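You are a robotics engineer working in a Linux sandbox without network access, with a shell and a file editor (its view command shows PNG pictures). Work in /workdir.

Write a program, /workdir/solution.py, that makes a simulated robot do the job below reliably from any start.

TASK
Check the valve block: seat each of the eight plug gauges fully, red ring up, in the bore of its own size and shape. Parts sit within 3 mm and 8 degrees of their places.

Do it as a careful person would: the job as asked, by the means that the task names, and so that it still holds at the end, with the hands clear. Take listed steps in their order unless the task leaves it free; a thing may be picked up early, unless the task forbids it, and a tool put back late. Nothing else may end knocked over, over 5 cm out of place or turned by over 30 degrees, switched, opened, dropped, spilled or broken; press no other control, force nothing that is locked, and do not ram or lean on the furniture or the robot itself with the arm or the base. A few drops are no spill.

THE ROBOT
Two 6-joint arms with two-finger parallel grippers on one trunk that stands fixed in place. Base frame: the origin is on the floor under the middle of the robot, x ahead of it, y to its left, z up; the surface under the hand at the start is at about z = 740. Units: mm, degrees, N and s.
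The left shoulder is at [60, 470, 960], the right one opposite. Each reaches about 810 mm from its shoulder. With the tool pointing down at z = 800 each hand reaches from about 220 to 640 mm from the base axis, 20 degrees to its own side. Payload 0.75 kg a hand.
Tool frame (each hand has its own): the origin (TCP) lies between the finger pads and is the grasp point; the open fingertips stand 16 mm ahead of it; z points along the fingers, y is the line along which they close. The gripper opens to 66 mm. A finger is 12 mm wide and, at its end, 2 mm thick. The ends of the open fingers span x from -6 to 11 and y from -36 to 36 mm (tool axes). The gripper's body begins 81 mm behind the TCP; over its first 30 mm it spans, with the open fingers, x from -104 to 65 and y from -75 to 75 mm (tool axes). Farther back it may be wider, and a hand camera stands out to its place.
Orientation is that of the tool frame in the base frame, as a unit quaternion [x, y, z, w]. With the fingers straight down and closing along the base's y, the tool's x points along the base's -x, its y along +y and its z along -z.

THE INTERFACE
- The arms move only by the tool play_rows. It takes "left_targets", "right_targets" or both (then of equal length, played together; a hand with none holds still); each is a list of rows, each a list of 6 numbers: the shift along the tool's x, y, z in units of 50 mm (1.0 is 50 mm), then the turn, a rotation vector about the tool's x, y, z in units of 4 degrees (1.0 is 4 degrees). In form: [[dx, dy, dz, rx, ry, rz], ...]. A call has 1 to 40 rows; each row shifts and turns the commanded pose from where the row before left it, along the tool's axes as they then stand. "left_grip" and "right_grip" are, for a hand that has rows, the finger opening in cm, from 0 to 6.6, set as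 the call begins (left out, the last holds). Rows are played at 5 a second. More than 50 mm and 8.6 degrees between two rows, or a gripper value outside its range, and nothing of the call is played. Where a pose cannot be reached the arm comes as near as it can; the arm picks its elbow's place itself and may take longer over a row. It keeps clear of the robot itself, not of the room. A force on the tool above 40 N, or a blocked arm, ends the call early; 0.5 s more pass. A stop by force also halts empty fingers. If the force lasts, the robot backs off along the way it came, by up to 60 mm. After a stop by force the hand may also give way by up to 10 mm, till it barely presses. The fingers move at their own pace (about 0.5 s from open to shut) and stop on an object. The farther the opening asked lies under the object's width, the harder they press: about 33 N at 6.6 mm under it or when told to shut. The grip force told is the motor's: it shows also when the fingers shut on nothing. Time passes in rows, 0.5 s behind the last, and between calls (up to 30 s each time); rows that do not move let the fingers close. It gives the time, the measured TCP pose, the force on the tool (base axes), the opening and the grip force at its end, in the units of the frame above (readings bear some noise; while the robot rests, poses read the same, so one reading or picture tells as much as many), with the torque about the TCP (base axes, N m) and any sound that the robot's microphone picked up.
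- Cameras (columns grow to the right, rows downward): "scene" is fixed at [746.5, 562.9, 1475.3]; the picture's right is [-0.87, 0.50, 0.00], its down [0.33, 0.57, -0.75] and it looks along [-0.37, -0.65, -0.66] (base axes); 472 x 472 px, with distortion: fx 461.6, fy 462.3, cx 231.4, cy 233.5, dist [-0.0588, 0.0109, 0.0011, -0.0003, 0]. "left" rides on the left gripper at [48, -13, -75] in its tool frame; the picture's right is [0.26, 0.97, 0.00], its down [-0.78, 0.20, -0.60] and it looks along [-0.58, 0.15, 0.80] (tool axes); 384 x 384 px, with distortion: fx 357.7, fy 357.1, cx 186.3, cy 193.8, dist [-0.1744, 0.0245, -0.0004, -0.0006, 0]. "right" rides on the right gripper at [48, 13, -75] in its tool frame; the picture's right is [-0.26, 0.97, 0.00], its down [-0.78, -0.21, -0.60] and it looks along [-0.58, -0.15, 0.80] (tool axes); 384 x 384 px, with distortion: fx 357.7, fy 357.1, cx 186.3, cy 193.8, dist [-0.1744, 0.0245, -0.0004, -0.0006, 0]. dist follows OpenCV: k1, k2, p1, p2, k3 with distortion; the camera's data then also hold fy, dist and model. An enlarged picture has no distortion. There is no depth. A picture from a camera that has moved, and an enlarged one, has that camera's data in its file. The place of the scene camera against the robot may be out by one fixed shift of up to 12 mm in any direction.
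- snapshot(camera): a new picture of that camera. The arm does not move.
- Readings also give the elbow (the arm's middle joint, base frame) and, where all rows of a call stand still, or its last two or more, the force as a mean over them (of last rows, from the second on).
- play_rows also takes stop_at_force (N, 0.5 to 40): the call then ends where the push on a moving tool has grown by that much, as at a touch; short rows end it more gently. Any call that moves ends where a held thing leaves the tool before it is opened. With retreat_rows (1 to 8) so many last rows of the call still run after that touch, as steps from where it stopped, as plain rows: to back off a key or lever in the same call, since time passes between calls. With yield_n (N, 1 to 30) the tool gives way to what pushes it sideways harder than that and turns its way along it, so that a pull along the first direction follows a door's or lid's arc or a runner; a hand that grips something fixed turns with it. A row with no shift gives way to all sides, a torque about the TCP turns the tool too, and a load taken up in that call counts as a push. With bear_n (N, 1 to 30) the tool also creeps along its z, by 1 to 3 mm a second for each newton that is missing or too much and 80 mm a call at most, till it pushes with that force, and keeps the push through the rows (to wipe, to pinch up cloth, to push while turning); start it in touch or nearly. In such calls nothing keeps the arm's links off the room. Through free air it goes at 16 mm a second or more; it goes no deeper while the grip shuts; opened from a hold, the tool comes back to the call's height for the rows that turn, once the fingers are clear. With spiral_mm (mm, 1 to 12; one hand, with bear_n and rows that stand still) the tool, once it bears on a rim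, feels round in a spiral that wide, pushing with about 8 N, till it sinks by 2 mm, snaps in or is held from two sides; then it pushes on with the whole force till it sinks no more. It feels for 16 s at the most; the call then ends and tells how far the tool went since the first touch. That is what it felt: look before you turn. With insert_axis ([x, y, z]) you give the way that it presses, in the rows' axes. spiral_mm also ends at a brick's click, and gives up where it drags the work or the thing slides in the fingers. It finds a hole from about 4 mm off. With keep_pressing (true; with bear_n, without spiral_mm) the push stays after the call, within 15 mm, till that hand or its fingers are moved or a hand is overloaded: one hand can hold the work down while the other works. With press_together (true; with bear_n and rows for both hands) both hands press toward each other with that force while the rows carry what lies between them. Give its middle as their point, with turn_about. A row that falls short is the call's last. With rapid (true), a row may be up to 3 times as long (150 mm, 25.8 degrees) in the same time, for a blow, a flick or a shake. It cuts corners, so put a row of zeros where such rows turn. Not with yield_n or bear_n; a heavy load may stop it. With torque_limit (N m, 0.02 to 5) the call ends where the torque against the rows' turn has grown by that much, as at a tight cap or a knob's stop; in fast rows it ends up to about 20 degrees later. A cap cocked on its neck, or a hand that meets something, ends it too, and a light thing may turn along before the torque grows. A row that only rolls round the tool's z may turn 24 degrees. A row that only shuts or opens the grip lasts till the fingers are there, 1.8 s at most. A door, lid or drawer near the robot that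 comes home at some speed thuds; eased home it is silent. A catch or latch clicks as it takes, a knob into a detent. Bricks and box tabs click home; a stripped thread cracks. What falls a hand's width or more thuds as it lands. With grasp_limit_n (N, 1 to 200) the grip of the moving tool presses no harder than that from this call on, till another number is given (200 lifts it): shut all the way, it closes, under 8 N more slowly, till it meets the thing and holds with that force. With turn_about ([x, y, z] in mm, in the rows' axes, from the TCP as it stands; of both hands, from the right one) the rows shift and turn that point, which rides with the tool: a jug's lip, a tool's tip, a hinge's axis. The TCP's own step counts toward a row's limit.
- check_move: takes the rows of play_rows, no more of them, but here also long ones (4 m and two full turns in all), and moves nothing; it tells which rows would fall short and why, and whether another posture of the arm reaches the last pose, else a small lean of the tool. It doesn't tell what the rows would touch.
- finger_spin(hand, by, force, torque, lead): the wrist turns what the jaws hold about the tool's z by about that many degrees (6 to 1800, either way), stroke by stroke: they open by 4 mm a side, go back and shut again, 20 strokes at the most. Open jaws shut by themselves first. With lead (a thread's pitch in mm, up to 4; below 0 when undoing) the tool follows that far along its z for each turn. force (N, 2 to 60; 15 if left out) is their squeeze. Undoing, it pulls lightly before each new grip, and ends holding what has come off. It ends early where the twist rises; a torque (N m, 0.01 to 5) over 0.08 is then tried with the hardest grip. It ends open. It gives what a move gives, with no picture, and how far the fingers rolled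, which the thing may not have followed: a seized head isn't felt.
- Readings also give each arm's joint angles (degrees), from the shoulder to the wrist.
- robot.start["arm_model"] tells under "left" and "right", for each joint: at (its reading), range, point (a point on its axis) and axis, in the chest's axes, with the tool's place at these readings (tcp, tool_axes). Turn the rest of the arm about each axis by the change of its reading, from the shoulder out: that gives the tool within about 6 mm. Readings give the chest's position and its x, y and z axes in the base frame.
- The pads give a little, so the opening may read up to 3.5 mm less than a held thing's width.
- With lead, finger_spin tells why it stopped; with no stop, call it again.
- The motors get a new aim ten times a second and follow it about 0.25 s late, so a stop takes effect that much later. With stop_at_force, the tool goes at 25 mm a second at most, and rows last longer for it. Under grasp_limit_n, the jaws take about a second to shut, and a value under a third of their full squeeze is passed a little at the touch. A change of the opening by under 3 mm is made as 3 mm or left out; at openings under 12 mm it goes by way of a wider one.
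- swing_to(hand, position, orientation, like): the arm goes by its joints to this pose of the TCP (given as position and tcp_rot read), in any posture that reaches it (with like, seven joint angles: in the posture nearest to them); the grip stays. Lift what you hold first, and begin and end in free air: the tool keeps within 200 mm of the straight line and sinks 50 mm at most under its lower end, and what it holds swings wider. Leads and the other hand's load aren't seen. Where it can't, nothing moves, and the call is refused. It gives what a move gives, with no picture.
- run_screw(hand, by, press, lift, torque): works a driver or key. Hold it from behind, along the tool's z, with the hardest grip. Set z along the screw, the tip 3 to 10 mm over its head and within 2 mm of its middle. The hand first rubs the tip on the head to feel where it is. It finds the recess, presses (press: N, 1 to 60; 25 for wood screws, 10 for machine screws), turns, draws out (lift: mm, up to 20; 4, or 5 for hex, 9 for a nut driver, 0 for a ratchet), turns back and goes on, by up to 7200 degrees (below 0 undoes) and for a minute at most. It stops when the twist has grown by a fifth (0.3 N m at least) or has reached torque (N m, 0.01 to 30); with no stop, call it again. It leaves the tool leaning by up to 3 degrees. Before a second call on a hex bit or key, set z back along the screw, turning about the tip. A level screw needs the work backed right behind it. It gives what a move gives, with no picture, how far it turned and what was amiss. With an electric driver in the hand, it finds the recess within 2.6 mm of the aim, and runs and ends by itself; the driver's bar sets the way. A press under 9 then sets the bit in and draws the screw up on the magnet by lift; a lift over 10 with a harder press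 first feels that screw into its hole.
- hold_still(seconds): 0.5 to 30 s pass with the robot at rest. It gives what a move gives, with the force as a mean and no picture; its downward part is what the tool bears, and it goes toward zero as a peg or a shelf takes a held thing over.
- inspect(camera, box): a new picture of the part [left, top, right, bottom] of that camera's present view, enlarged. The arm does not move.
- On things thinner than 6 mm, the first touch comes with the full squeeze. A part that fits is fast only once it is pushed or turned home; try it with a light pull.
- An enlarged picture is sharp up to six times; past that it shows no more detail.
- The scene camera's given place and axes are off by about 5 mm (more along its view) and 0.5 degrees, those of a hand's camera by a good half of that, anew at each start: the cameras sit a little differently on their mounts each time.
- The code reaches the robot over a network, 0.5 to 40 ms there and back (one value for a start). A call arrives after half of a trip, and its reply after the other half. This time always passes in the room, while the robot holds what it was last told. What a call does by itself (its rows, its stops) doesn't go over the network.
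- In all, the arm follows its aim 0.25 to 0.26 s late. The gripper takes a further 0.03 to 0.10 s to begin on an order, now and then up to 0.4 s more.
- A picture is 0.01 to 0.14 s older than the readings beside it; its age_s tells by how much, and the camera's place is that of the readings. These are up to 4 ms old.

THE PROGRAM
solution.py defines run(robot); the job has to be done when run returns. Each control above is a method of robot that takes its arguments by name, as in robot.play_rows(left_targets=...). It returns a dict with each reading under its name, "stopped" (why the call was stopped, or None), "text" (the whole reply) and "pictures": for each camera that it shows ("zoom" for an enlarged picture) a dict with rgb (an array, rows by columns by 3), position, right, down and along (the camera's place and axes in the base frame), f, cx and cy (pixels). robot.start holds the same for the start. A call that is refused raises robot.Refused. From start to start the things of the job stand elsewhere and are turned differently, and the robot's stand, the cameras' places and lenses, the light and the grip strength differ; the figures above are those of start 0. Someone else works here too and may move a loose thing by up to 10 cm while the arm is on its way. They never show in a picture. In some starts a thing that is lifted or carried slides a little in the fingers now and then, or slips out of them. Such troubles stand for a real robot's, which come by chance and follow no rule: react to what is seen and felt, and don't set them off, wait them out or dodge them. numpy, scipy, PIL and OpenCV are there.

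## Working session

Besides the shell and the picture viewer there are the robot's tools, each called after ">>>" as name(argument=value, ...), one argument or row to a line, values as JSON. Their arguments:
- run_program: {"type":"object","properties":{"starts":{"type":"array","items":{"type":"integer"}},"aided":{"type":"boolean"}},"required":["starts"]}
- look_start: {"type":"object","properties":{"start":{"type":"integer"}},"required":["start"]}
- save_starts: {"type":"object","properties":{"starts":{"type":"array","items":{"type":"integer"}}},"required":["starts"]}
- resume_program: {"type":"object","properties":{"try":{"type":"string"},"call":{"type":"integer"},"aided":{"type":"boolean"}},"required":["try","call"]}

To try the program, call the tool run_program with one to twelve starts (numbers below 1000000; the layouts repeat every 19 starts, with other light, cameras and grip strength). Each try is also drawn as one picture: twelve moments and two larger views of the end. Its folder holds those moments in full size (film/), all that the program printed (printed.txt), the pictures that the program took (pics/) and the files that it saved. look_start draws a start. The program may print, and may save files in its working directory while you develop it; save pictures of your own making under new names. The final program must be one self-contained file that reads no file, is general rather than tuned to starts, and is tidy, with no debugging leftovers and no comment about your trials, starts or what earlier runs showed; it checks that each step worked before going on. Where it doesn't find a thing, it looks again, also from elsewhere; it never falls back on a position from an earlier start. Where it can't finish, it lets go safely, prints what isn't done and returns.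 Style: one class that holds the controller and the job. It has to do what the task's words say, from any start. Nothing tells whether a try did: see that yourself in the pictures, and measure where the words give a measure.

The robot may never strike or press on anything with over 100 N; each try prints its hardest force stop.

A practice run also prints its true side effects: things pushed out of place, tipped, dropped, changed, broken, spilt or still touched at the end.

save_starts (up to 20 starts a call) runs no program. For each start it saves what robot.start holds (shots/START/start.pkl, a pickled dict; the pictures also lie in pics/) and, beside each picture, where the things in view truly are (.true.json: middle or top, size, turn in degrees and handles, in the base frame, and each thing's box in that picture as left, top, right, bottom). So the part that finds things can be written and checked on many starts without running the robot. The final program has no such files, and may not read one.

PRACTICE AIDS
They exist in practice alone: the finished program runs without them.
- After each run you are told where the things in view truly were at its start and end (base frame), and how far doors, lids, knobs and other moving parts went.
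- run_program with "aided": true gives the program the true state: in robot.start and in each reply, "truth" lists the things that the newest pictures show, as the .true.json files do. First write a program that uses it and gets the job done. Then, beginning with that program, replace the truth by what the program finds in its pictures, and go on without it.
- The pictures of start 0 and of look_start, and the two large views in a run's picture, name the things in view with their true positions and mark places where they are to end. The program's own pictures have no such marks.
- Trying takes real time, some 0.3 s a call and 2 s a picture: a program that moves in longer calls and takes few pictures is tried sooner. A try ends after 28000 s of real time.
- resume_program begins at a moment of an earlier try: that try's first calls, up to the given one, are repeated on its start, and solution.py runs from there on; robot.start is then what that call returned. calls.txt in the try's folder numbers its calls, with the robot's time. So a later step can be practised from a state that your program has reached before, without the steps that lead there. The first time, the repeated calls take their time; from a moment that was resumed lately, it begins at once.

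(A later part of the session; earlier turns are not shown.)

```bash
cd /workdir; d=$(ls -d runs/* | tail -1); ls $d $d/pics; cat $d/printed.txt | cut -c1-900
```

```text
runs/004_start0:
calls.txt
film
film.png
log.pkl
pics
printed.txt
solution.py

runs/004_start0/pics:
000_left.json
000_left.png
000_right.json
000_right.png
000_scene.json
000_scene.png
007_right.json
007_right.png
008_zoom.json
008_zoom.png
054_right.json
054_right.png
057_right.json
057_right.png
059_right.json
059_right.png
061_right.json
061_right.png
064_right.json
064_right.png
066_right.json
066_right.png
068_right.json
068_right.png
071_right.json
071_right.png
073_right.json
073_right.png
075_right.json
075_right.png
 left t 1.9 cmd [ 341.6  341.7 1020.3] err [ 2.7 -2.6 -0.6] rot [-0.69  0.    0.12] F [5.4, -3.8, 2.3] J [24.8, -7.5, 0.0, 106.3, -0.1, 82.2, 24.7] None
 right t 3.9 cmd [500. -62. 900.] err [-14.7  -3.6   7.2] rot [-0.11  0.11 -0.23] F [2.4, 3.8, 0.1] J [43.5, 62.9, 0.0, 14.8, 0.0, 102.4, 43.7] None
zero right t 4.6 cmd [500. -62. 900.] err [-15.3  -4.1   5.6] rot [-0.34  0.23 -0.23] F [3.2, 4.1, 0.4] J [43.5, 62.9, 0.0, 15.2, 0.0, 102.3, 43.7] None
zero right t 5.3 cmd [500. -62. 900.] err [-15.3  -4.1   5.5] rot [-0.34  0.23 -0.23] F [3.1, 4.2, 1.0] J [43.5, 62.9, 0.0, 15.2, 0.0, 102.3, 43.7] None
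zero right t 6.1 cmd [500. -62. 900.] err [-15.2  -4.2   5.5] rot [-0.34  0.23 -0.23] F [2.5, 3.0, 0.1] J [43.5, 62.9, 0.0, 15.3, 0.0, 102.3, 43.7] None
a taken [('right', 357.7, 186.3, 193.8, (384, 384, 3))]
b 0.88 times; it has an f, cx and cy of its own [('zoom', 314.1, 185.0, 193.7, (384, 384, 3))]
ax0 right t 7.1 cmd [501. -62. 900.] err [-16.7  -4.7   6.3] rot [-0.46  0.46 -0.23] F [-4.1, -2.6, -0.2] J [43.5, 62.6, 0.0, 15.7, 0.0, 102.3, 43.7] None
ax0 right t 7.8 cmd [502. -62. 900.] err [-16.8  -4.5   7.5] rot [-0.23  0.23 -0.11] F [3.0, 2.8, 0.5] J [43.5, 62.9, 0.0, 15.0, 0.0, 102.5, 43.6] None
ax0 right t 8.5 cmd [503. -62. 900.] err [-18.1  -5.1   9.5] rot [-0.23  0.34 -0.11] F [-6.1, -4.1, 0.4] J [43.5, 62.7, 0.0, 15.0, 0.0, 102.8, 43.5] None
ax0 right t 9.3 cmd [504. -62. 900.] err [-18.2  -5.4  11. ] rot [-0.11  0.11 -0.11] F [-5.2, -3.7, 1.0] J [43.4, 63.0, 0.0, 14.0, 0.0, 103.2, 43.5] None
ax0 right t 10.0 cmd [505. -62. 900.] err [-19.1  -5.5  11.2] rot [-0.11  0.11 -0.11] F [-3.7, -3.5, 1.2] J [43.4, 63.0, 0.0, 13.9, 0.0, 103.2, 43.5] None
ax0 right t 10.7 cmd [506. -62. 900.] err [-20.   -5.5  11.2] rot [-0.11  0.11 -0.11] F [-4.2, -3.6, 0.4] J [43.4, 63.1, 0.0, 13.8, 0.0, 103.2, 43.5] None
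ax0 right t 11.4 cmd [504. -62. 900.] err [-18.3  -5.8  -1.1] rot [-0.8   0.8  -0.11] F [4.6, 4.1, -4.5] J [43.4, 64.3, 0.0, 13.7, 0.0, 103.2, 43.5] None
ax0 right t 12.2 cmd [502. -62. 900.] err [-18.8  -8.3  -4.1] rot [-1.03  1.15 -0.11] F [9.2, 9.9, -0.6] J [43.4, 60.4, 0.0, 22.1, 0.0, 99.1, 43.4] None
ax0 right t 12.9 cmd [500. -62. 900.] err [-16.3  -7.9  -2.4] rot [-0.8   0.92 -0.11] F [14.5, 14.9, 0.7] J [43.4, 59.9, 0.0, 22.7, 0.0, 98.6, 43.4] None
ax0 right t 13.6 cmd [498. -62. 900.] err [-15.9  -9.   -3.4] rot [-0.92  0.92 -0.11] F [15.7, 15.0, 0.3] J [43.4, 58.4, 0.0, 25.9, 0.0, 97.0, 43.4] None
ax0 right t 14.4 cmd [496. -62. 900.] err [-14.8 -10.1  -3. ] rot [-0.8   0.92 -0.11] F [16.7, 15.2, 1.0] J [43.4, 57.4, 0.0, 27.8, 0.0, 96.1, 43.5] None
ax0 right t 15.1 cmd [494. -62. 900.] err [-14.9 -10.2  -2.2] rot [-0.8   0.92 -0.23] F [16.9, 15.8, 0.0] J [43.5, 56.4, 0.0, 29.7, 0.0, 95.2, 43.6] None
ax0 right t 15.8 cmd [500. -62. 900.] err [-17.3  -6.4  12.4] rot [ 0.11 -0.11 -0.23] F [-10.9, -8.9, -1.6] J [43.5, 57.9, 0.0, 23.9, 0.0, 98.2, 43.7] None
ax1 right t 16.5 cmd [500. -61. 900.] err [-17.6  -7.8  10.9] rot [-0.11  0.11 -0.23] F [-12.3, -11.5, -2.6] J [43.5, 58.3, 0.0, 23.3, 0.0, 98.6, 43.7] None
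ax1 right t 17.4 cmd [500. -60. 900.] err [-16.7  -8.1  11.7] rot [-0.11  0.11 -0.23] F [-5.7, -5.6, -0.3] J [43.5, 59.2, 0.0, 21.4, 0.0, 99.6, 43.7] None
ax1 right t 18.1 cmd [500. -59. 900.] err [-16.7  -9.   11.6] rot [-0.11  0.11 -0.23] F [-3.4, -3.8, -0.1] J [43.5, 59.2, 0.0, 21.4, 0.0, 99.6, 43.7] None
ax1 right t 18.8 cmd [500. -58. 900.] err [-16.2  -9.1  10.8] rot [-0.11  0.11 -0.23] F [-10.4, -10.0, -0.8] J [43.5, 60.5, 0.0, 19.0, 0.1, 100.7, 43.7] None
ax1 right t 19.6 cmd [500. -57. 900.] err [-15.8 -10.   11.4] rot [-0.11  0.11 -0.23] F [-7.9, -7.7, -0.5] J [43.5, 61.2, 0.0, 17.5, 0.1, 101.5, 43.7] None
ax1 right t 20.3 cmd [500. -56. 900.] err [-15.7 -10.8  11.2] rot [-0.11  0.11 -0.23] F [-6.7, -6.9, 0.2] J [43.5, 61.7, 0.0, 16.6, 0.1, 101.9, 43.7] None
ax1 right t 21.1 cmd [500. -58. 900.] err [-15.7  -8.5   6.7] rot [-0.23  0.34 -0.23] F [5.4, 4.7, 0.8] J [43.5, 61.4, 0.0, 18.1, 0.1, 100.9, 43.7] None
ax1 right t 21.8 cmd [500. -60. 900.] err [-17.5  -8.4  -4.1] rot [-1.03  1.03 -0.23] F [11.5, 11.1, -1.4] J [43.5, 60.4, 0.0, 22.0, 0.0, 99.0, 43.7] None
ax1 right t 22.6 cmd [500. -62. 900.] err [-17.4  -6.3  -2.5] rot [-0.8   0.92 -0.23] F [13.5, 13.8, -0.2] J [43.5, 60.0, 0.0, 22.6, 0.0, 98.7, 43.7] None
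ax1 right t 23.4 cmd [500. -64. 900.] err [-19.3  -6.2  -2.3] rot [-0.92  0.92 -0.23] F [15.5, 15.2, 0.1] J [43.5, 58.2, 0.0, 26.0, 0.0, 97.1, 43.7] None
ax1 right t 24.2 cmd [500. -66. 900.] err [-19.8  -5.1  -2. ] rot [-0.92  0.92 -0.11] F [16.1, 15.6, 0.7] J [43.5, 57.6, 0.0, 27.3, 0.0, 96.5, 43.6] None
ax1 right t 25.1 cmd [500. -68. 900.] err [-18.7  -6.   -2.2] rot [-0.8   0.92 -0.11] F [15.9, 15.7, 0.3] J [43.2, 56.7, 0.0, 29.0, 0.0, 95.6, 43.3] None
ax1 right t 25.9 cmd [500. -62. 900.] err [-16.5 -10.   10.7] rot [-0.23  0.23 -0.11] F [-12.3, -11.7, -2.2] J [43.2, 57.3, 0.0, 25.3, 0.1, 97.7, 43.3] None
ax2 right t 26.6 cmd [500. -62. 901.] err [-16.1  -9.7  11.8] rot [-0.11  0.11 -0.11] F [-11.9, -12.5, -1.5] J [43.2, 57.6, 0.0, 24.3, 0.1, 98.3, 43.3] None
ax2 right t 27.3 cmd [500. -62. 902.] err [-16.   -9.6  11.8] rot [-0.11  0.11 -0.11] F [-13.2, -12.7, -1.8] J [43.2, 58.0, 0.0, 23.3, 0.1, 98.9, 43.3] None
ax2 right t 28.1 cmd [500. -62. 903.] err [-16.1  -9.7  10.8] rot [-0.11  0.11 -0.11] F [-3.7, -3.6, -0.5] J [43.2, 57.9, 0.0, 23.6, 0.1, 98.7, 43.3] None
ax2 right t 28.9 cmd [500. -62. 904.] err [-16.   -9.5  11.5] rot [-0.11  0.11 -0.11] F [-6.1, -7.0, -0.2] J [43.2, 58.3, 0.0, 22.4, 0.1, 99.5, 43.3] None
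ax2 right t 29.6 cmd [500. -62. 905.] err [-16.1  -9.5  10.4] rot [-0.11  0.11 -0.11] F [-0.6, -1.0, 0.5] J [43.2, 58.2, 0.0, 22.6, 0.1, 99.4, 43.3] None
ax2 right t 30.3 cmd [500. -62. 906.] err [-15.9  -9.2   9.3] rot [ 0.    0.11 -0.11] F [2.8, 1.6, 1.2] J [43.2, 58.1, 0.0, 22.8, 0.1, 99.2, 43.3] None
ax2 right t 31.1 cmd [500. -62. 904.] err [-15.9  -9.2  11.2] rot [ 0.    0.11 -0.11] F [-0.5, -1.8, 1.0] J [43.2, 58.2, 0.0, 22.7, 0.1, 99.2, 43.3] None
ax2 right t 31.9 cmd [500. -62. 902.] err [-15.9  -8.8   8.9] rot [ 0.    0.11 -0.11] F [5.8, 5.4, 1.9] J [43.2, 57.8, 0.0, 24.4, 0.1, 97.9, 43.3] None
ax2 right t 32.6 cmd [500. -62. 900.] err [-16.   -8.7  10.1] rot [ 0.    0.11 -0.11] F [1.8, 0.4, 0.1] J [43.2, 57.8, 0.0, 24.4, 0.1, 97.9, 43.3] None
ax2 right t 33.4 cmd [500. -62. 898.] err [-15.7  -8.2  11.2] rot [ 0.11 -0.11 -0.11] F [4.4, 4.9, 3.2] J [43.3, 57.7, 0.0, 24.9, 0.1, 97.4, 43.3] None
ax2 right t 34.1 cmd [500. -62. 896.] err [-15.6  -8.1  13.1] rot [ 0.11  0.   -0.11] F [-3.4, -3.4, 1.2] J [43.3, 57.8, 0.0, 24.7, 0.1, 97.5, 43.3] None
ax2 right t 34.8 cmd [500. -62. 894.] err [-15.2  -7.8  13.5] rot [ 0.23 -0.23 -0.11] F [4.3, 2.8, 2.4] J [43.3, 57.6, 0.0, 25.3, 0.1, 96.9, 43.3] None
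ax2 right t 35.5 cmd [500. -62. 900.] err [-17.   -9.6   5.9] rot [-0.34  0.46 -0.11] F [-9.9, -8.7, -3.0] J [43.3, 57.8, 0.0, 25.2, 0.1, 97.6, 43.3] None
 right t 36.3 cmd [500. -62. 860.] err [-16.1  -8.6   9.8] rot [-0.11  0.11  0.  ] F [7.1, 5.9, 1.6] J [43.3, 56.6, 0.0, 34.5, 0.1, 89.1, 43.3] None
yaw0 taken [('right', 357.7, 186.3, 193.8, (384, 384, 3))]
 right t 37.6 cmd [500. -62. 860.] err [-17.3  -9.3   6.3] rot [-0.34  0.38 -0.82] F [-6.3, -5.6, -0.8] J [43.3, 56.6, 0.0, 35.2, 0.1, 88.8, 14.1] None
yaw30 taken [('right', 357.7, 186.3, 193.8, (384, 384, 3))]
 right t 39.2 cmd [500. -62. 860.] err [-16.5  -8.3  10. ] rot [-0.02  0.26 -0.57] F [-10.7, -10.0, -1.4] J [43.3, 56.7, 0.0, 34.3, 0.1, 89.3, -16.1] None
yaw60 taken [('right', 357.7, 186.3, 193.8, (384, 384, 3))]
 right t 40.6 cmd [500. -62. 860.] err [-16.2  -7.9   9.9] rot [ 0.    0.16 -0.4 ] F [2.4, 2.5, 0.3] J [43.3, 56.6, 0.0, 34.4, 0.1, 89.1, -46.3] None
yaw90 taken [('right', 357.7, 186.3, 193.8, (384, 384, 3))]
 right t 44.1 cmd [500. -62. 860.] err [-17.2  -7.7   8. ] rot [0.09 0.33 0.2 ] F [8.1, 7.4, 2.1] J [43.3, 56.6, 0.0, 34.9, 0.3, 88.7, 73.0] None
yaw-30 taken [('right', 357.7, 186.3, 193.8, (384, 384, 3))]
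 right t 45.5 cmd [500. -62. 860.] err [-16.8  -7.6  10.6] rot [-0.03  0.41  0.25] F [-14.7, -14.0, -1.0] J [43.3, 56.8, 0.0, 34.0, 0.3, 89.5, 103.0] None
yaw-60 taken [('right', 357.7, 186.3, 193.8, (384, 384, 3))]
 right t 46.8 cmd [500. -62. 860.] err [-17.2  -8.8   5.8] rot [-0.41  0.41  0.32] F [-4.1, -5.0, -1.7] J [43.3, 56.6, 0.0, 35.2, 0.1, 88.6, 133.0] None
yaw-90 taken [('right', 357.7, 186.3, 193.8, (384, 384, 3))]
 right t 49.8 cmd [500. -62. 860.] err [-18.5  -9.1   5.8] rot [-0.34  0.8  -0.69] F [-10.3, -9.6, -2.3] J [43.3, 56.7, 0.0, 35.1, 0.3, 89.1, 44.0] None
yaw0 taken [('right', 357.7, 186.3, 193.8, (384, 384, 3))]
 right t 50.8 cmd [500. -62. 860.] err [-18.3  -8.9   5.9] rot [-0.34  0.69 -0.46] F [-2.9, -2.1, -0.8] J [43.3, 56.7, 0.0, 35.1, 0.3, 89.0, 43.7] None
g23 taken [('right', 357.7, 186.3, 193.8, (384, 384, 3))]
 right t 51.7 cmd [500. -62. 860.] err [-18.   -8.6   5.9] rot [-0.23  0.57 -0.23] F [2.2, 1.7, 0.5] J [43.3, 56.6, 0.0, 35.2, 0.3, 88.8, 43.4] None
g0 taken [('right', 357.7, 186.3, 193.8, (384, 384, 3))]
{'stopped': None, 'text': 'right hand would fall short: row 1, 2, 3, 4, 5, 6, 7, 8 (row 1: the arm is stretched; short by 33.0 mm and 0.0 degrees; no clear posture reaches the last pose from here)', 'right hand would fall short': 'row 1, 2, 3, 4, 5, 6, 7, 8 (row 1: the arm is stretched; short by 33.0 mm and 0.0 degrees; no clear posture reaches the last pose from here)', 'pictures': {}}
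{'stopped': None, 'text': 't: 53.3\nleft_position: [342.5, 341.1, 1019.8]\nleft_tcp_rot: [0.001, 1.0, 0.004, -0.006]\nleft_force: [1.0, -0.1, -0.5]\nleft_mean force: [1.24, -0.83, -0.05]\nleft_wrist_torque: [-0.03, 0.01, 0.01]\nleft_finger_gap: 66.0\nleft_gripper_force: 0.0\nleft_joint angles: [24.6, -8.0, 0.0, 106.8, -0.1, 82.1, 24.4]\nleft_elbow: [75.9, 463.0, 1264.9]\nright_position: [482.0, -70.6, 865.9]\nright_tcp_rot: [0.002, 1.0, -0.002, -0.005]\nright_force: [1.3, 2.1, 0.5]\nright_mean force: [2.43, 2.3, 0.24]\nright_wrist_torque: [-0.09, 0.01, -0.08]\nright_finger_gap: 0.0\nright_gripper_force: 25.6\nright_joint angles: [43.3, 56.6, 0.0, 35.2, 0.3, 88.8, 43.4]\nright_elbow: [266.1, -276.0, 1074.8]\nchest position: [0.1, -0.1, 960.0]\nchest axes: [[1.0, 0.0, 0.0], [0.0, 1.0, 0.0], [0.0, 0.0, 1.0]]', 't': 53.3, 'left_position': [342.5, 341.1, 1019.8], 'left_tcp_rot': [0.001, 1.0, 
```

```bash
cd /workdir; python3 -c "
import cv2,glob,numpy as np
f=sorted(glob.glob('runs/004_start0/pics/*.png'))[3:]; print(f)
im=[cv2.imread(x) for x in f]
cv2.imwrite('tmp/z.png',np.vstack([np.hstack(im[:4]),np.hstack(im[4:8]),np.hstack(im[8:12])]))"; python3 -c "
import cv2,numpy as np
a=cv2.imread('runs/004_start0/film/11_53s.png') if 0 else None
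"; ls runs/004_start0/film
```

```text
['runs/004_start0/pics/007_right.png', 'runs/004_start0/pics/008_zoom.png', 'runs/004_start0/pics/054_right.png', 'runs/004_start0/pics/057_right.png', 'runs/004_start0/pics/059_right.png', 'runs/004_start0/pics/061_right.png', 'runs/004_start0/pics/064_right.png', 'runs/004_start0/pics/066_right.png', 'runs/004_start0/pics/068_right.png', 'runs/004_start0/pics/071_right.png', 'runs/004_start0/pics/073_right.png', 'runs/004_start0/pics/075_right.png']
00_0s.png
01_5s.png
02_11s.png
03_16s.png
04_21s.png
05_27s.png
06_27s.png
07_32s.png
08_38s.png
09_44s.png
10_50s.png
11_53s.png
```

View /workdir/tmp/z.png

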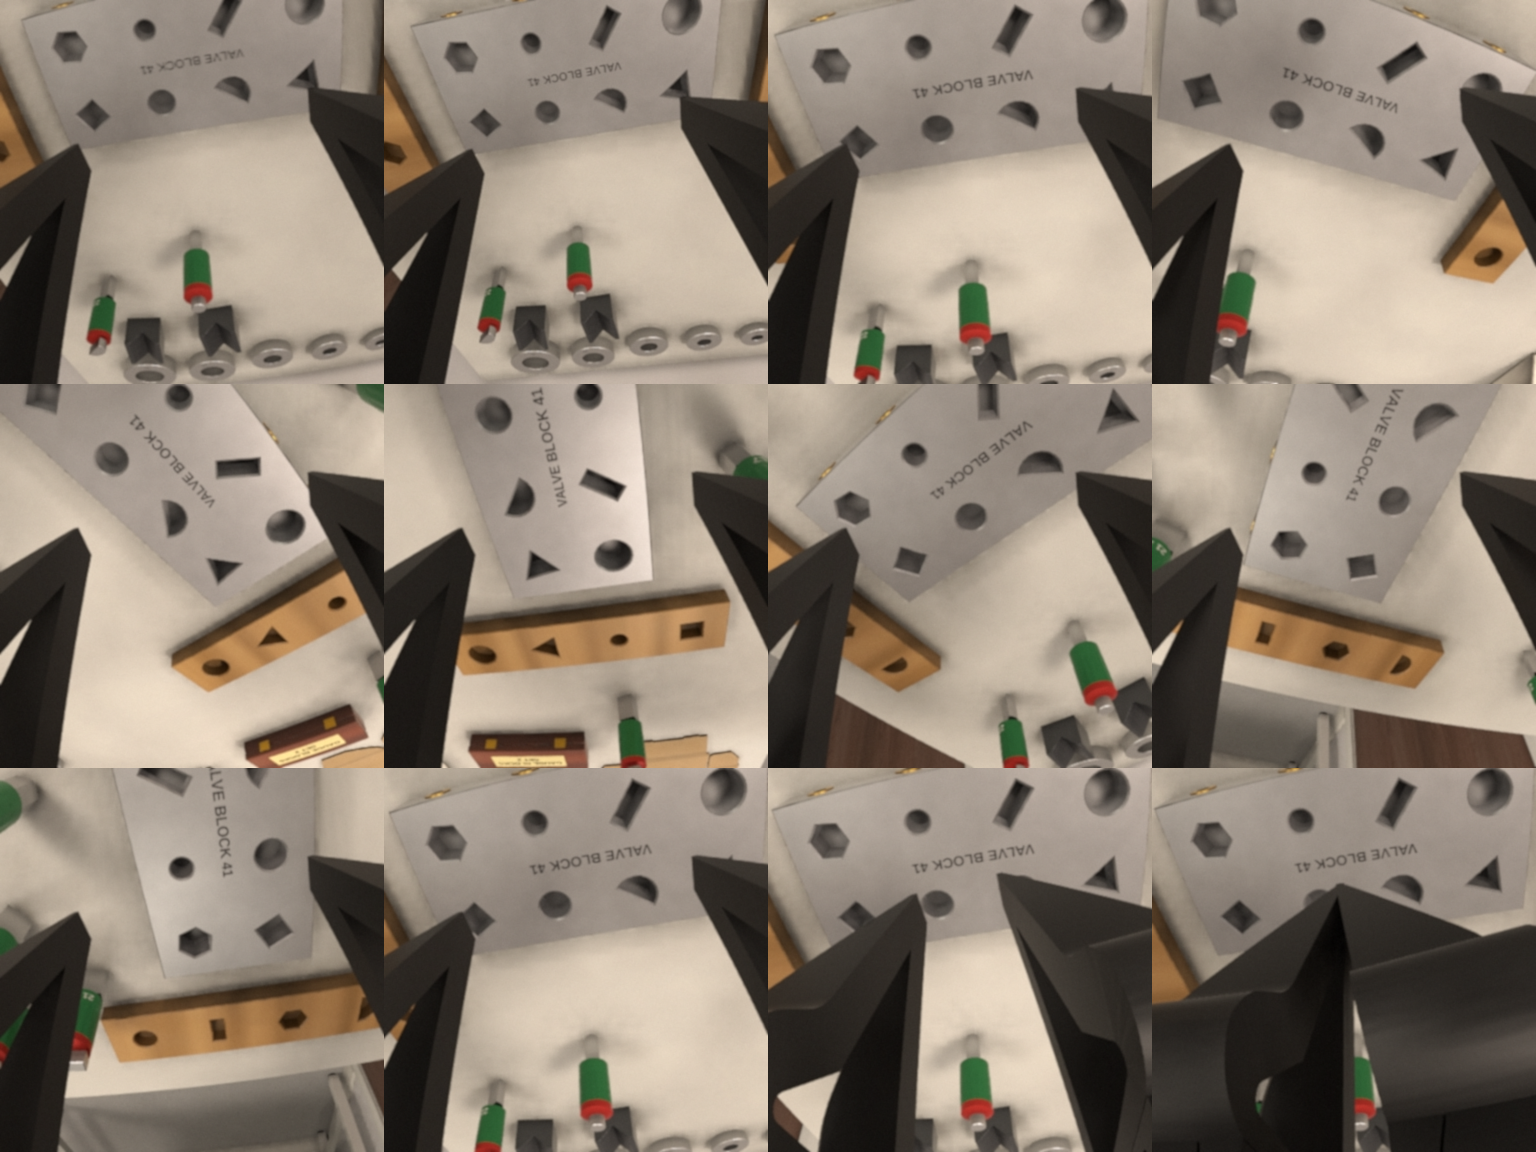

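```bash
cd /workdir; pip list 2>/dev/null | head -40; cat > solution.py <<'E'
import numpy as np, pickle, time, cv2
def proj(p,X):
    d=np.array(X)-p['position']; z=d@p['along']
    x,y=(d@p['right'])/z,(d@p['down'])/z; r2=x*x+y*y; k=1+p['dist'][0]*r2+p['dist'][1]*r2*r2
    return p['cx']+p['f']*x*k, p['cy']+p['fy']*y*k, z
def run(robot):
    s=robot.start
    log=[('start',s)]
    sc=s['pictures']['scene']
    def zoom(tag,X,half):
        u,v,z=proj(sc,X); h=half*sc['f']/z
        b=[int(np.clip(q,0,472)) for q in (u-h,v-h,u+h,v+h)]
        try: log.append((tag,robot.inspect(camera='scene',box=b)))
        except robot.Refused as e: print(tag,e)
    for t in s['truth']:
        if t['name']=='valve block':
            c=np.array(t['centre'])+[0,0,13]
            zoom('block',c,125)
            zoom('block_a',c+[0,-44,0],75); zoom('block_b',c+[0,44,0],75)
        if 'plug' in t['name']: zoom(t['name'],t['centre'],65)
    pickle.dump(log,open('log.pkl','wb'))
E
```

```text
(no output)
```

>>> run_program(
  starts=[7,15,11],
  aided=true,
)

```text
start 7: the program ran to its end; ended at 0 s after 11 calls; force stops 0; side effects: none; picture: runs/005_start7/film.png
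truly, at the start (base frame, mm): square plug gauge middle [474.0, 140.0, 781.0], turned 128.0 degrees; small round plug gauge middle [671.0, -17.0, 781.0], turned -18.0 degrees; triangle plug gauge middle [686.0, -180.0, 781.0], turned 45.0 degrees; large round plug gauge middle [373.0, 133.0, 781.0], turned 7.0 degrees; medium round plug gauge middle [585.0, -199.0, 781.0], turned 58.0 degrees; flat plug gauge middle [363.0, -42.0, 781.0], turned -120.0 degrees; hexagon plug gauge middle [352.0, -228.0, 781.0], turned 92.0 degrees; half round plug gauge middle [361.0, -161.0, 781.0], turned 123.0 degrees; gauge holder middle [508.0, 43.0, 748.0], turned -90.0 degrees; valve block middle [498.0, -112.0, 753.0], turned -90.0 degrees; gauge holder middle [508.0, -267.0, 748.0], turned -90.0 degrees; brown mailer right inner wall middle [440.0, 270.0, 741.0], turned to 0.0 degrees (shut 90.0, open 0.0); brown mailer right wall top middle [440.0, 297.0, 741.0], turned to 0.0 degrees (shut 90.0, open 0.0); brown mailer right front ear middle [364.0, 330.0, 741.0], turned to -0.0 degrees (shut 90.0, open 0.0); brown mailer right outer wall middle [440.0, 325.0, 741.0], turned to -0.0 degrees (shut 90.0, open 0.0); gauge block case middle [603.0, 228.0, 752.0], turned -4.0 degrees
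truly, at the end (base frame, mm): square plug gauge middle [474.0, 140.0, 781.0], turned 128.0 degrees; small round plug gauge middle [671.0, -17.0, 781.0], turned -18.0 degrees; triangle plug gauge middle [686.0, -180.0, 781.0], turned 45.0 degrees; large round plug gauge middle [373.0, 133.0, 781.0], turned 7.0 degrees; medium round plug gauge middle [585.0, -199.0, 781.0], turned 58.0 degrees; flat plug gauge middle [363.0, -42.0, 781.0], turned -120.0 degrees; hexagon plug gauge middle [352.0, -228.0, 781.0], turned 92.0 degrees; half round plug gauge middle [361.0, -161.0, 781.0], turned 123.0 degrees; gauge holder middle [508.0, 43.0, 748.0], turned -90.0 degrees; valve block middle [498.0, -112.0, 753.0], turned -90.0 degrees; gauge holder middle [508.0, -267.0, 748.0], turned -90.0 degrees; brown mailer right inner wall middle [440.0, 270.0, 741.0], turned to 0.0 degrees (shut 90.0, open 0.0); brown mailer right wall top middle [440.0, 297.0, 741.0], turned to 0.0 degrees (shut 90.0, open 0.0); brown mailer right front ear middle [364.0, 330.0, 741.0], turned to -0.0 degrees (shut 90.0, open 0.0); brown mailer right outer wall middle [440.0, 325.0, 741.0], turned to -0.0 degrees (shut 90.0, open 0.0); gauge block case middle [603.0, 228.0, 752.0], turned -4.0 degrees
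truly, parts that move: brown mailer right inner wall turns from 90 (shut) to 0 (open) degrees: 0 at the start, 0 to 0 on the way, 0 at the end; brown mailer right wall top turns from 90 (shut) to 0 (open) degrees: 0 at the start, 0 to 0 on the way, 0 at the end; brown mailer right front ear turns from 90 (shut) to 0 (open) degrees: -0 at the start, -0 to -0 on the way, -0 at the end; brown mailer right outer wall turns from 90 (shut) to 0 (open) degrees: -0 at the start, -0 to -0 on the way, -0 at the end

start 15: the program ran to its end; ended at 0 s after 11 calls; force stops 0; side effects: none; picture: runs/005_start15/film.png
truly, at the start (base frame, mm): square plug gauge middle [545.0, 162.0, 781.0], turned -93.0 degrees; small round plug gauge middle [625.0, 190.0, 781.0], turned 82.0 degrees; triangle plug gauge middle [325.0, 2.0, 781.0], turned -72.0 degrees; large round plug gauge middle [350.0, 141.0, 781.0], turned -178.0 degrees; medium round plug gauge middle [347.0, 58.0, 781.0], turned -31.0 degrees; flat plug gauge middle [291.0, -67.0, 781.0], turned -121.0 degrees; hexagon plug gauge middle [640.0, 120.0, 781.0], turned 100.0 degrees; half round plug gauge middle [500.0, -122.0, 781.0], turned -66.0 degrees; gauge holder middle [458.0, 243.0, 748.0], turned -90.0 degrees; gauge holder middle [458.0, -67.0, 748.0], turned -90.0 degrees; brown mailer right inner wall middle [390.0, 470.0, 741.0], turned to 0.0 degrees (shut 90.0, open 0.0); valve block middle [448.0, 88.0, 753.0], turned -90.0 degrees; brown mailer right wall top middle [390.0, 497.0, 741.0], turned to 0.0 degrees (shut 90.0, open 0.0); gauge block case middle [553.0, 428.0, 752.0], turned -4.0 degrees; brown mailer right outer wall middle [390.0, 525.0, 741.0], turned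 to -0.0 degrees (shut 90.0, open 0.0); brown mailer right front ear middle [314.0, 531.0, 741.0], turned to -0.0 degrees (shut 90.0, open 0.0)
truly, at the end (base frame, mm): square plug gauge middle [545.0, 162.0, 781.0], turned -93.0 degrees; small round plug gauge middle [625.0, 190.0, 781.0], turned 82.0 degrees; triangle plug gauge middle [325.0, 2.0, 781.0], turned -72.0 degrees; large round plug gauge middle [350.0, 141.0, 781.0], turned -178.0 degrees; medium round plug gauge middle [347.0, 58.0, 781.0], turned -31.0 degrees; flat plug gauge middle [291.0, -67.0, 781.0], turned -121.0 degrees; hexagon plug gauge middle [640.0, 120.0, 781.0], turned 100.0 degrees; half round plug gauge middle [500.0, -122.0, 781.0], turned -66.0 degrees; gauge holder middle [458.0, 243.0, 748.0], turned -90.0 degrees; gauge holder middle [458.0, -67.0, 748.0], turned -90.0 degrees; brown mailer right inner wall middle [390.0, 470.0, 741.0], turned to 0.0 degrees (shut 90.0, open 0.0); valve block middle [448.0, 88.0, 753.0], turned -90.0 degrees; brown mailer right wall top middle [390.0, 497.0, 741.0], turned to 0.0 degrees (shut 90.0, open 0.0); gauge block case middle [553.0, 428.0, 752.0], turned -4.0 degrees; brown mailer right outer wall middle [390.0, 525.0, 741.0], turned to -0.0 degrees (shut 90.0, open 0.0); brown mailer right front ear middle [314.0, 531.0, 741.0], turned to -0.0 degrees (shut 90.0, open 0.0)
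truly, parts that move: brown mailer right inner wall turns from 90 (shut) to 0 (open) degrees: 0 at the start, 0 to 0 on the way, 0 at the end; brown mailer right wall top turns from 90 (shut) to 0 (open) degrees: 0 at the start, 0 to 0 on the way, 0 at the end; brown mailer right outer wall turns from 90 (shut) to 0 (open) degrees: -0 at the start, -0 to -0 on the way, -0 at the end; brown mailer right front ear turns from 90 (shut) to 0 (open) degrees: -0 at the start, -0 to -0 on the way, -0 at the end

start 11: the program ran to its end; ended at 0 s after 11 calls; force stops 0; side effects: none; picture: runs/005_start11/film.png
truly, at the start (base frame, mm): square plug gauge middle [353.0, -228.0, 781.0], turned -133.0 degrees; small round plug gauge middle [293.0, -108.0, 781.0], turned 131.0 degrees; triangle plug gauge middle [315.0, 62.0, 781.0], turned -66.0 degrees; large round plug gauge middle [433.0, 114.0, 781.0], turned 108.0 degrees; medium round plug gauge middle [295.0, -311.0, 781.0], turned 18.0 degrees; flat plug gauge middle [570.0, -189.0, 781.0], turned 34.0 degrees; hexagon plug gauge middle [678.0, -284.0, 781.0], turned 152.0 degrees; half round plug gauge middle [356.0, -173.0, 781.0], turned -177.0 degrees; gauge holder middle [458.0, -7.0, 748.0], turned -90.0 degrees; gauge holder middle [458.0, -317.0, 748.0], turned -90.0 degrees; valve block middle [448.0, -162.0, 753.0], turned -90.0 degrees; brown mailer right inner wall middle [390.0, 220.0, 741.0], turned to 0.0 degrees (shut 90.0, open 0.0); brown mailer right wall top middle [390.0, 247.0, 741.0], turned to 0.0 degrees (shut 90.0, open 0.0); brown mailer right front ear middle [314.0, 280.0, 741.0], turned to -0.0 degrees (shut 90.0, open 0.0); brown mailer right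 outer wall middle [390.0, 275.0, 741.0], turned to -0.0 degrees (shut 90.0, open 0.0); gauge block case middle [553.0, 178.0, 752.0], turned -4.0 degrees
truly, at the end (base frame, mm): square plug gauge middle [353.0, -228.0, 781.0], turned -133.0 degrees; small round plug gauge middle [293.0, -108.0, 781.0], turned 131.0 degrees; triangle plug gauge middle [315.0, 62.0, 781.0], turned -66.0 degrees; large round plug gauge middle [433.0, 114.0, 781.0], turned 108.0 degrees; medium round plug gauge middle [295.0, -311.0, 781.0], turned 18.0 degrees; flat plug gauge middle [570.0, -189.0, 781.0], turned 34.0 degrees; hexagon plug gauge middle [678.0, -284.0, 781.0], turned 152.0 degrees; half round plug gauge middle [356.0, -173.0, 781.0], turned -177.0 degrees; gauge holder middle [458.0, -7.0, 748.0], turned -90.0 degrees; gauge holder middle [458.0, -317.0, 748.0], turned -90.0 degrees; valve block middle [448.0, -162.0, 753.0], turned -90.0 degrees; brown mailer right inner wall middle [390.0, 220.0, 741.0], turned to 0.0 degrees (shut 90.0, open 0.0); brown mailer right wall top middle [390.0, 247.0, 741.0], turned to 0.0 degrees (shut 90.0, open 0.0); brown mailer right front ear middle [314.0, 280.0, 741.0], turned to -0.0 degrees (shut 90.0, open 0.0); brown mailer right outer wall middle [390.0, 275.0, 741.0], turned to -0.0 degrees (shut 90.0, open 0.0); gauge block case middle [553.0, 178.0, 752.0], turned -4.0 degrees
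truly, parts that move: brown mailer right inner wall turns from 90 (shut) to 0 (open) degrees: 0 at the start, 0 to 0 on the way, 0 at the end; brown mailer right wall top turns from 90 (shut) to 0 (open) degrees: 0 at the start, 0 to 0 on the way, 0 at the end; brown mailer right front ear turns from 90 (shut) to 0 (open) degrees: -0 at the start, -0 to -0 on the way, -0 at the end; brown mailer right outer wall turns from 90 (shut) to 0 (open) degrees: -0 at the start, -0 to -0 on the way, -0 at the end
```

```bash
cd /workdir; python3 -m pip list 2>/dev/null | head -40; python3 -c "import matplotlib; print(matplotlib.__version__)"; cat > tmp/u.py <<'E'
import pickle, numpy as np, cv2, json, glob
from scipy.spatial.transform import Rotation as Rot
np.set_printoptions(precision=2,suppress=True,linewidth=200)
def load(run): return pickle.load(open(glob.glob(f'/workdir/runs/{run}*/log.pkl')[0],'rb'))
def mont(ims,n,size=None):
    ims=list(ims)
    if size: ims=[cv2.resize(i,(size,size),interpolation=cv2.INTER_AREA if i.shape[0]>size else cv2.INTER_CUBIC) for i in ims]
    while len(ims)%n: ims.append(np.zeros_like(ims[0]))
    return np.vstack([np.hstack(ims[i:i+n]) for i in range(0,len(ims),n)])
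def save(name,rgb): cv2.imwrite('/workdir/tmp/'+name,np.ascontiguousarray(rgb[...,::-1]))
E
cd tmp; python3 -c "
from u import *
L=load('005_start7')[1:]+load('005_start15')[1:]
print([(t,r['pictures']['zoom']['rgb'].shape,r['pictures']['zoom']['f']) for t,r in L])
save('z.png',mont([r['pictures']['zoom']['rgb'] for t,r in L if 'plug' in t],4,472))
L+=load('005_start11')[1:]
save('z2.png',mont([r['pictures']['zoom']['rgb'] for t,r in L if 'block' in t],3,472))
"
```

```text
[('square plug gauge', (472, 472, 3), 3505.6), ('small round plug gauge', (472, 472, 3), 3048.1), ('triangle plug gauge', (472, 472, 3), 2805.8), ('large round plug gauge', (472, 472, 3), 3654.2), ('medium round plug gauge', (472, 472, 3), 2900.1), ('flat plug gauge', (472, 472, 3), 3387.2), ('hexagon plug gauge', (472, 472, 3), 3112.2), ('half round plug gauge', (472, 472, 3), 3205.4), ('block', (472, 472, 3), 1653.0), ('block_a', (472, 472, 3), 2705.6), ('block_b', (472, 472, 3), 2800.7), ('square plug gauge', (472, 472, 3), 3062.8), ('small round plug gauge', (472, 472, 3), 2991.0), ('triangle plug gauge', (472, 472, 3), 3025.0), ('large round plug gauge', (472, 472, 3), 3303.8), ('medium round plug gauge', (472, 472, 3), 3141.2), ('flat plug gauge', (472, 472, 3), 2933.3), ('hexagon plug gauge', (472, 472, 3), 2839.3), ('half round plug gauge', (472, 472, 3), 2561.3), ('block', (472, 472, 3), 1617.6), ('block_a', (472, 472, 3), 2620.2), ('block_b', (472, 472, 3), 2755.9)]Traceback (most recent call last):
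  File "<string>", line 1, in <module>
    import matplotlib; print(matplotlib.__version__)
    ^^^^^^^^^^^^^^^^^
ModuleNotFoundError: No module named 'matplotlib'
```

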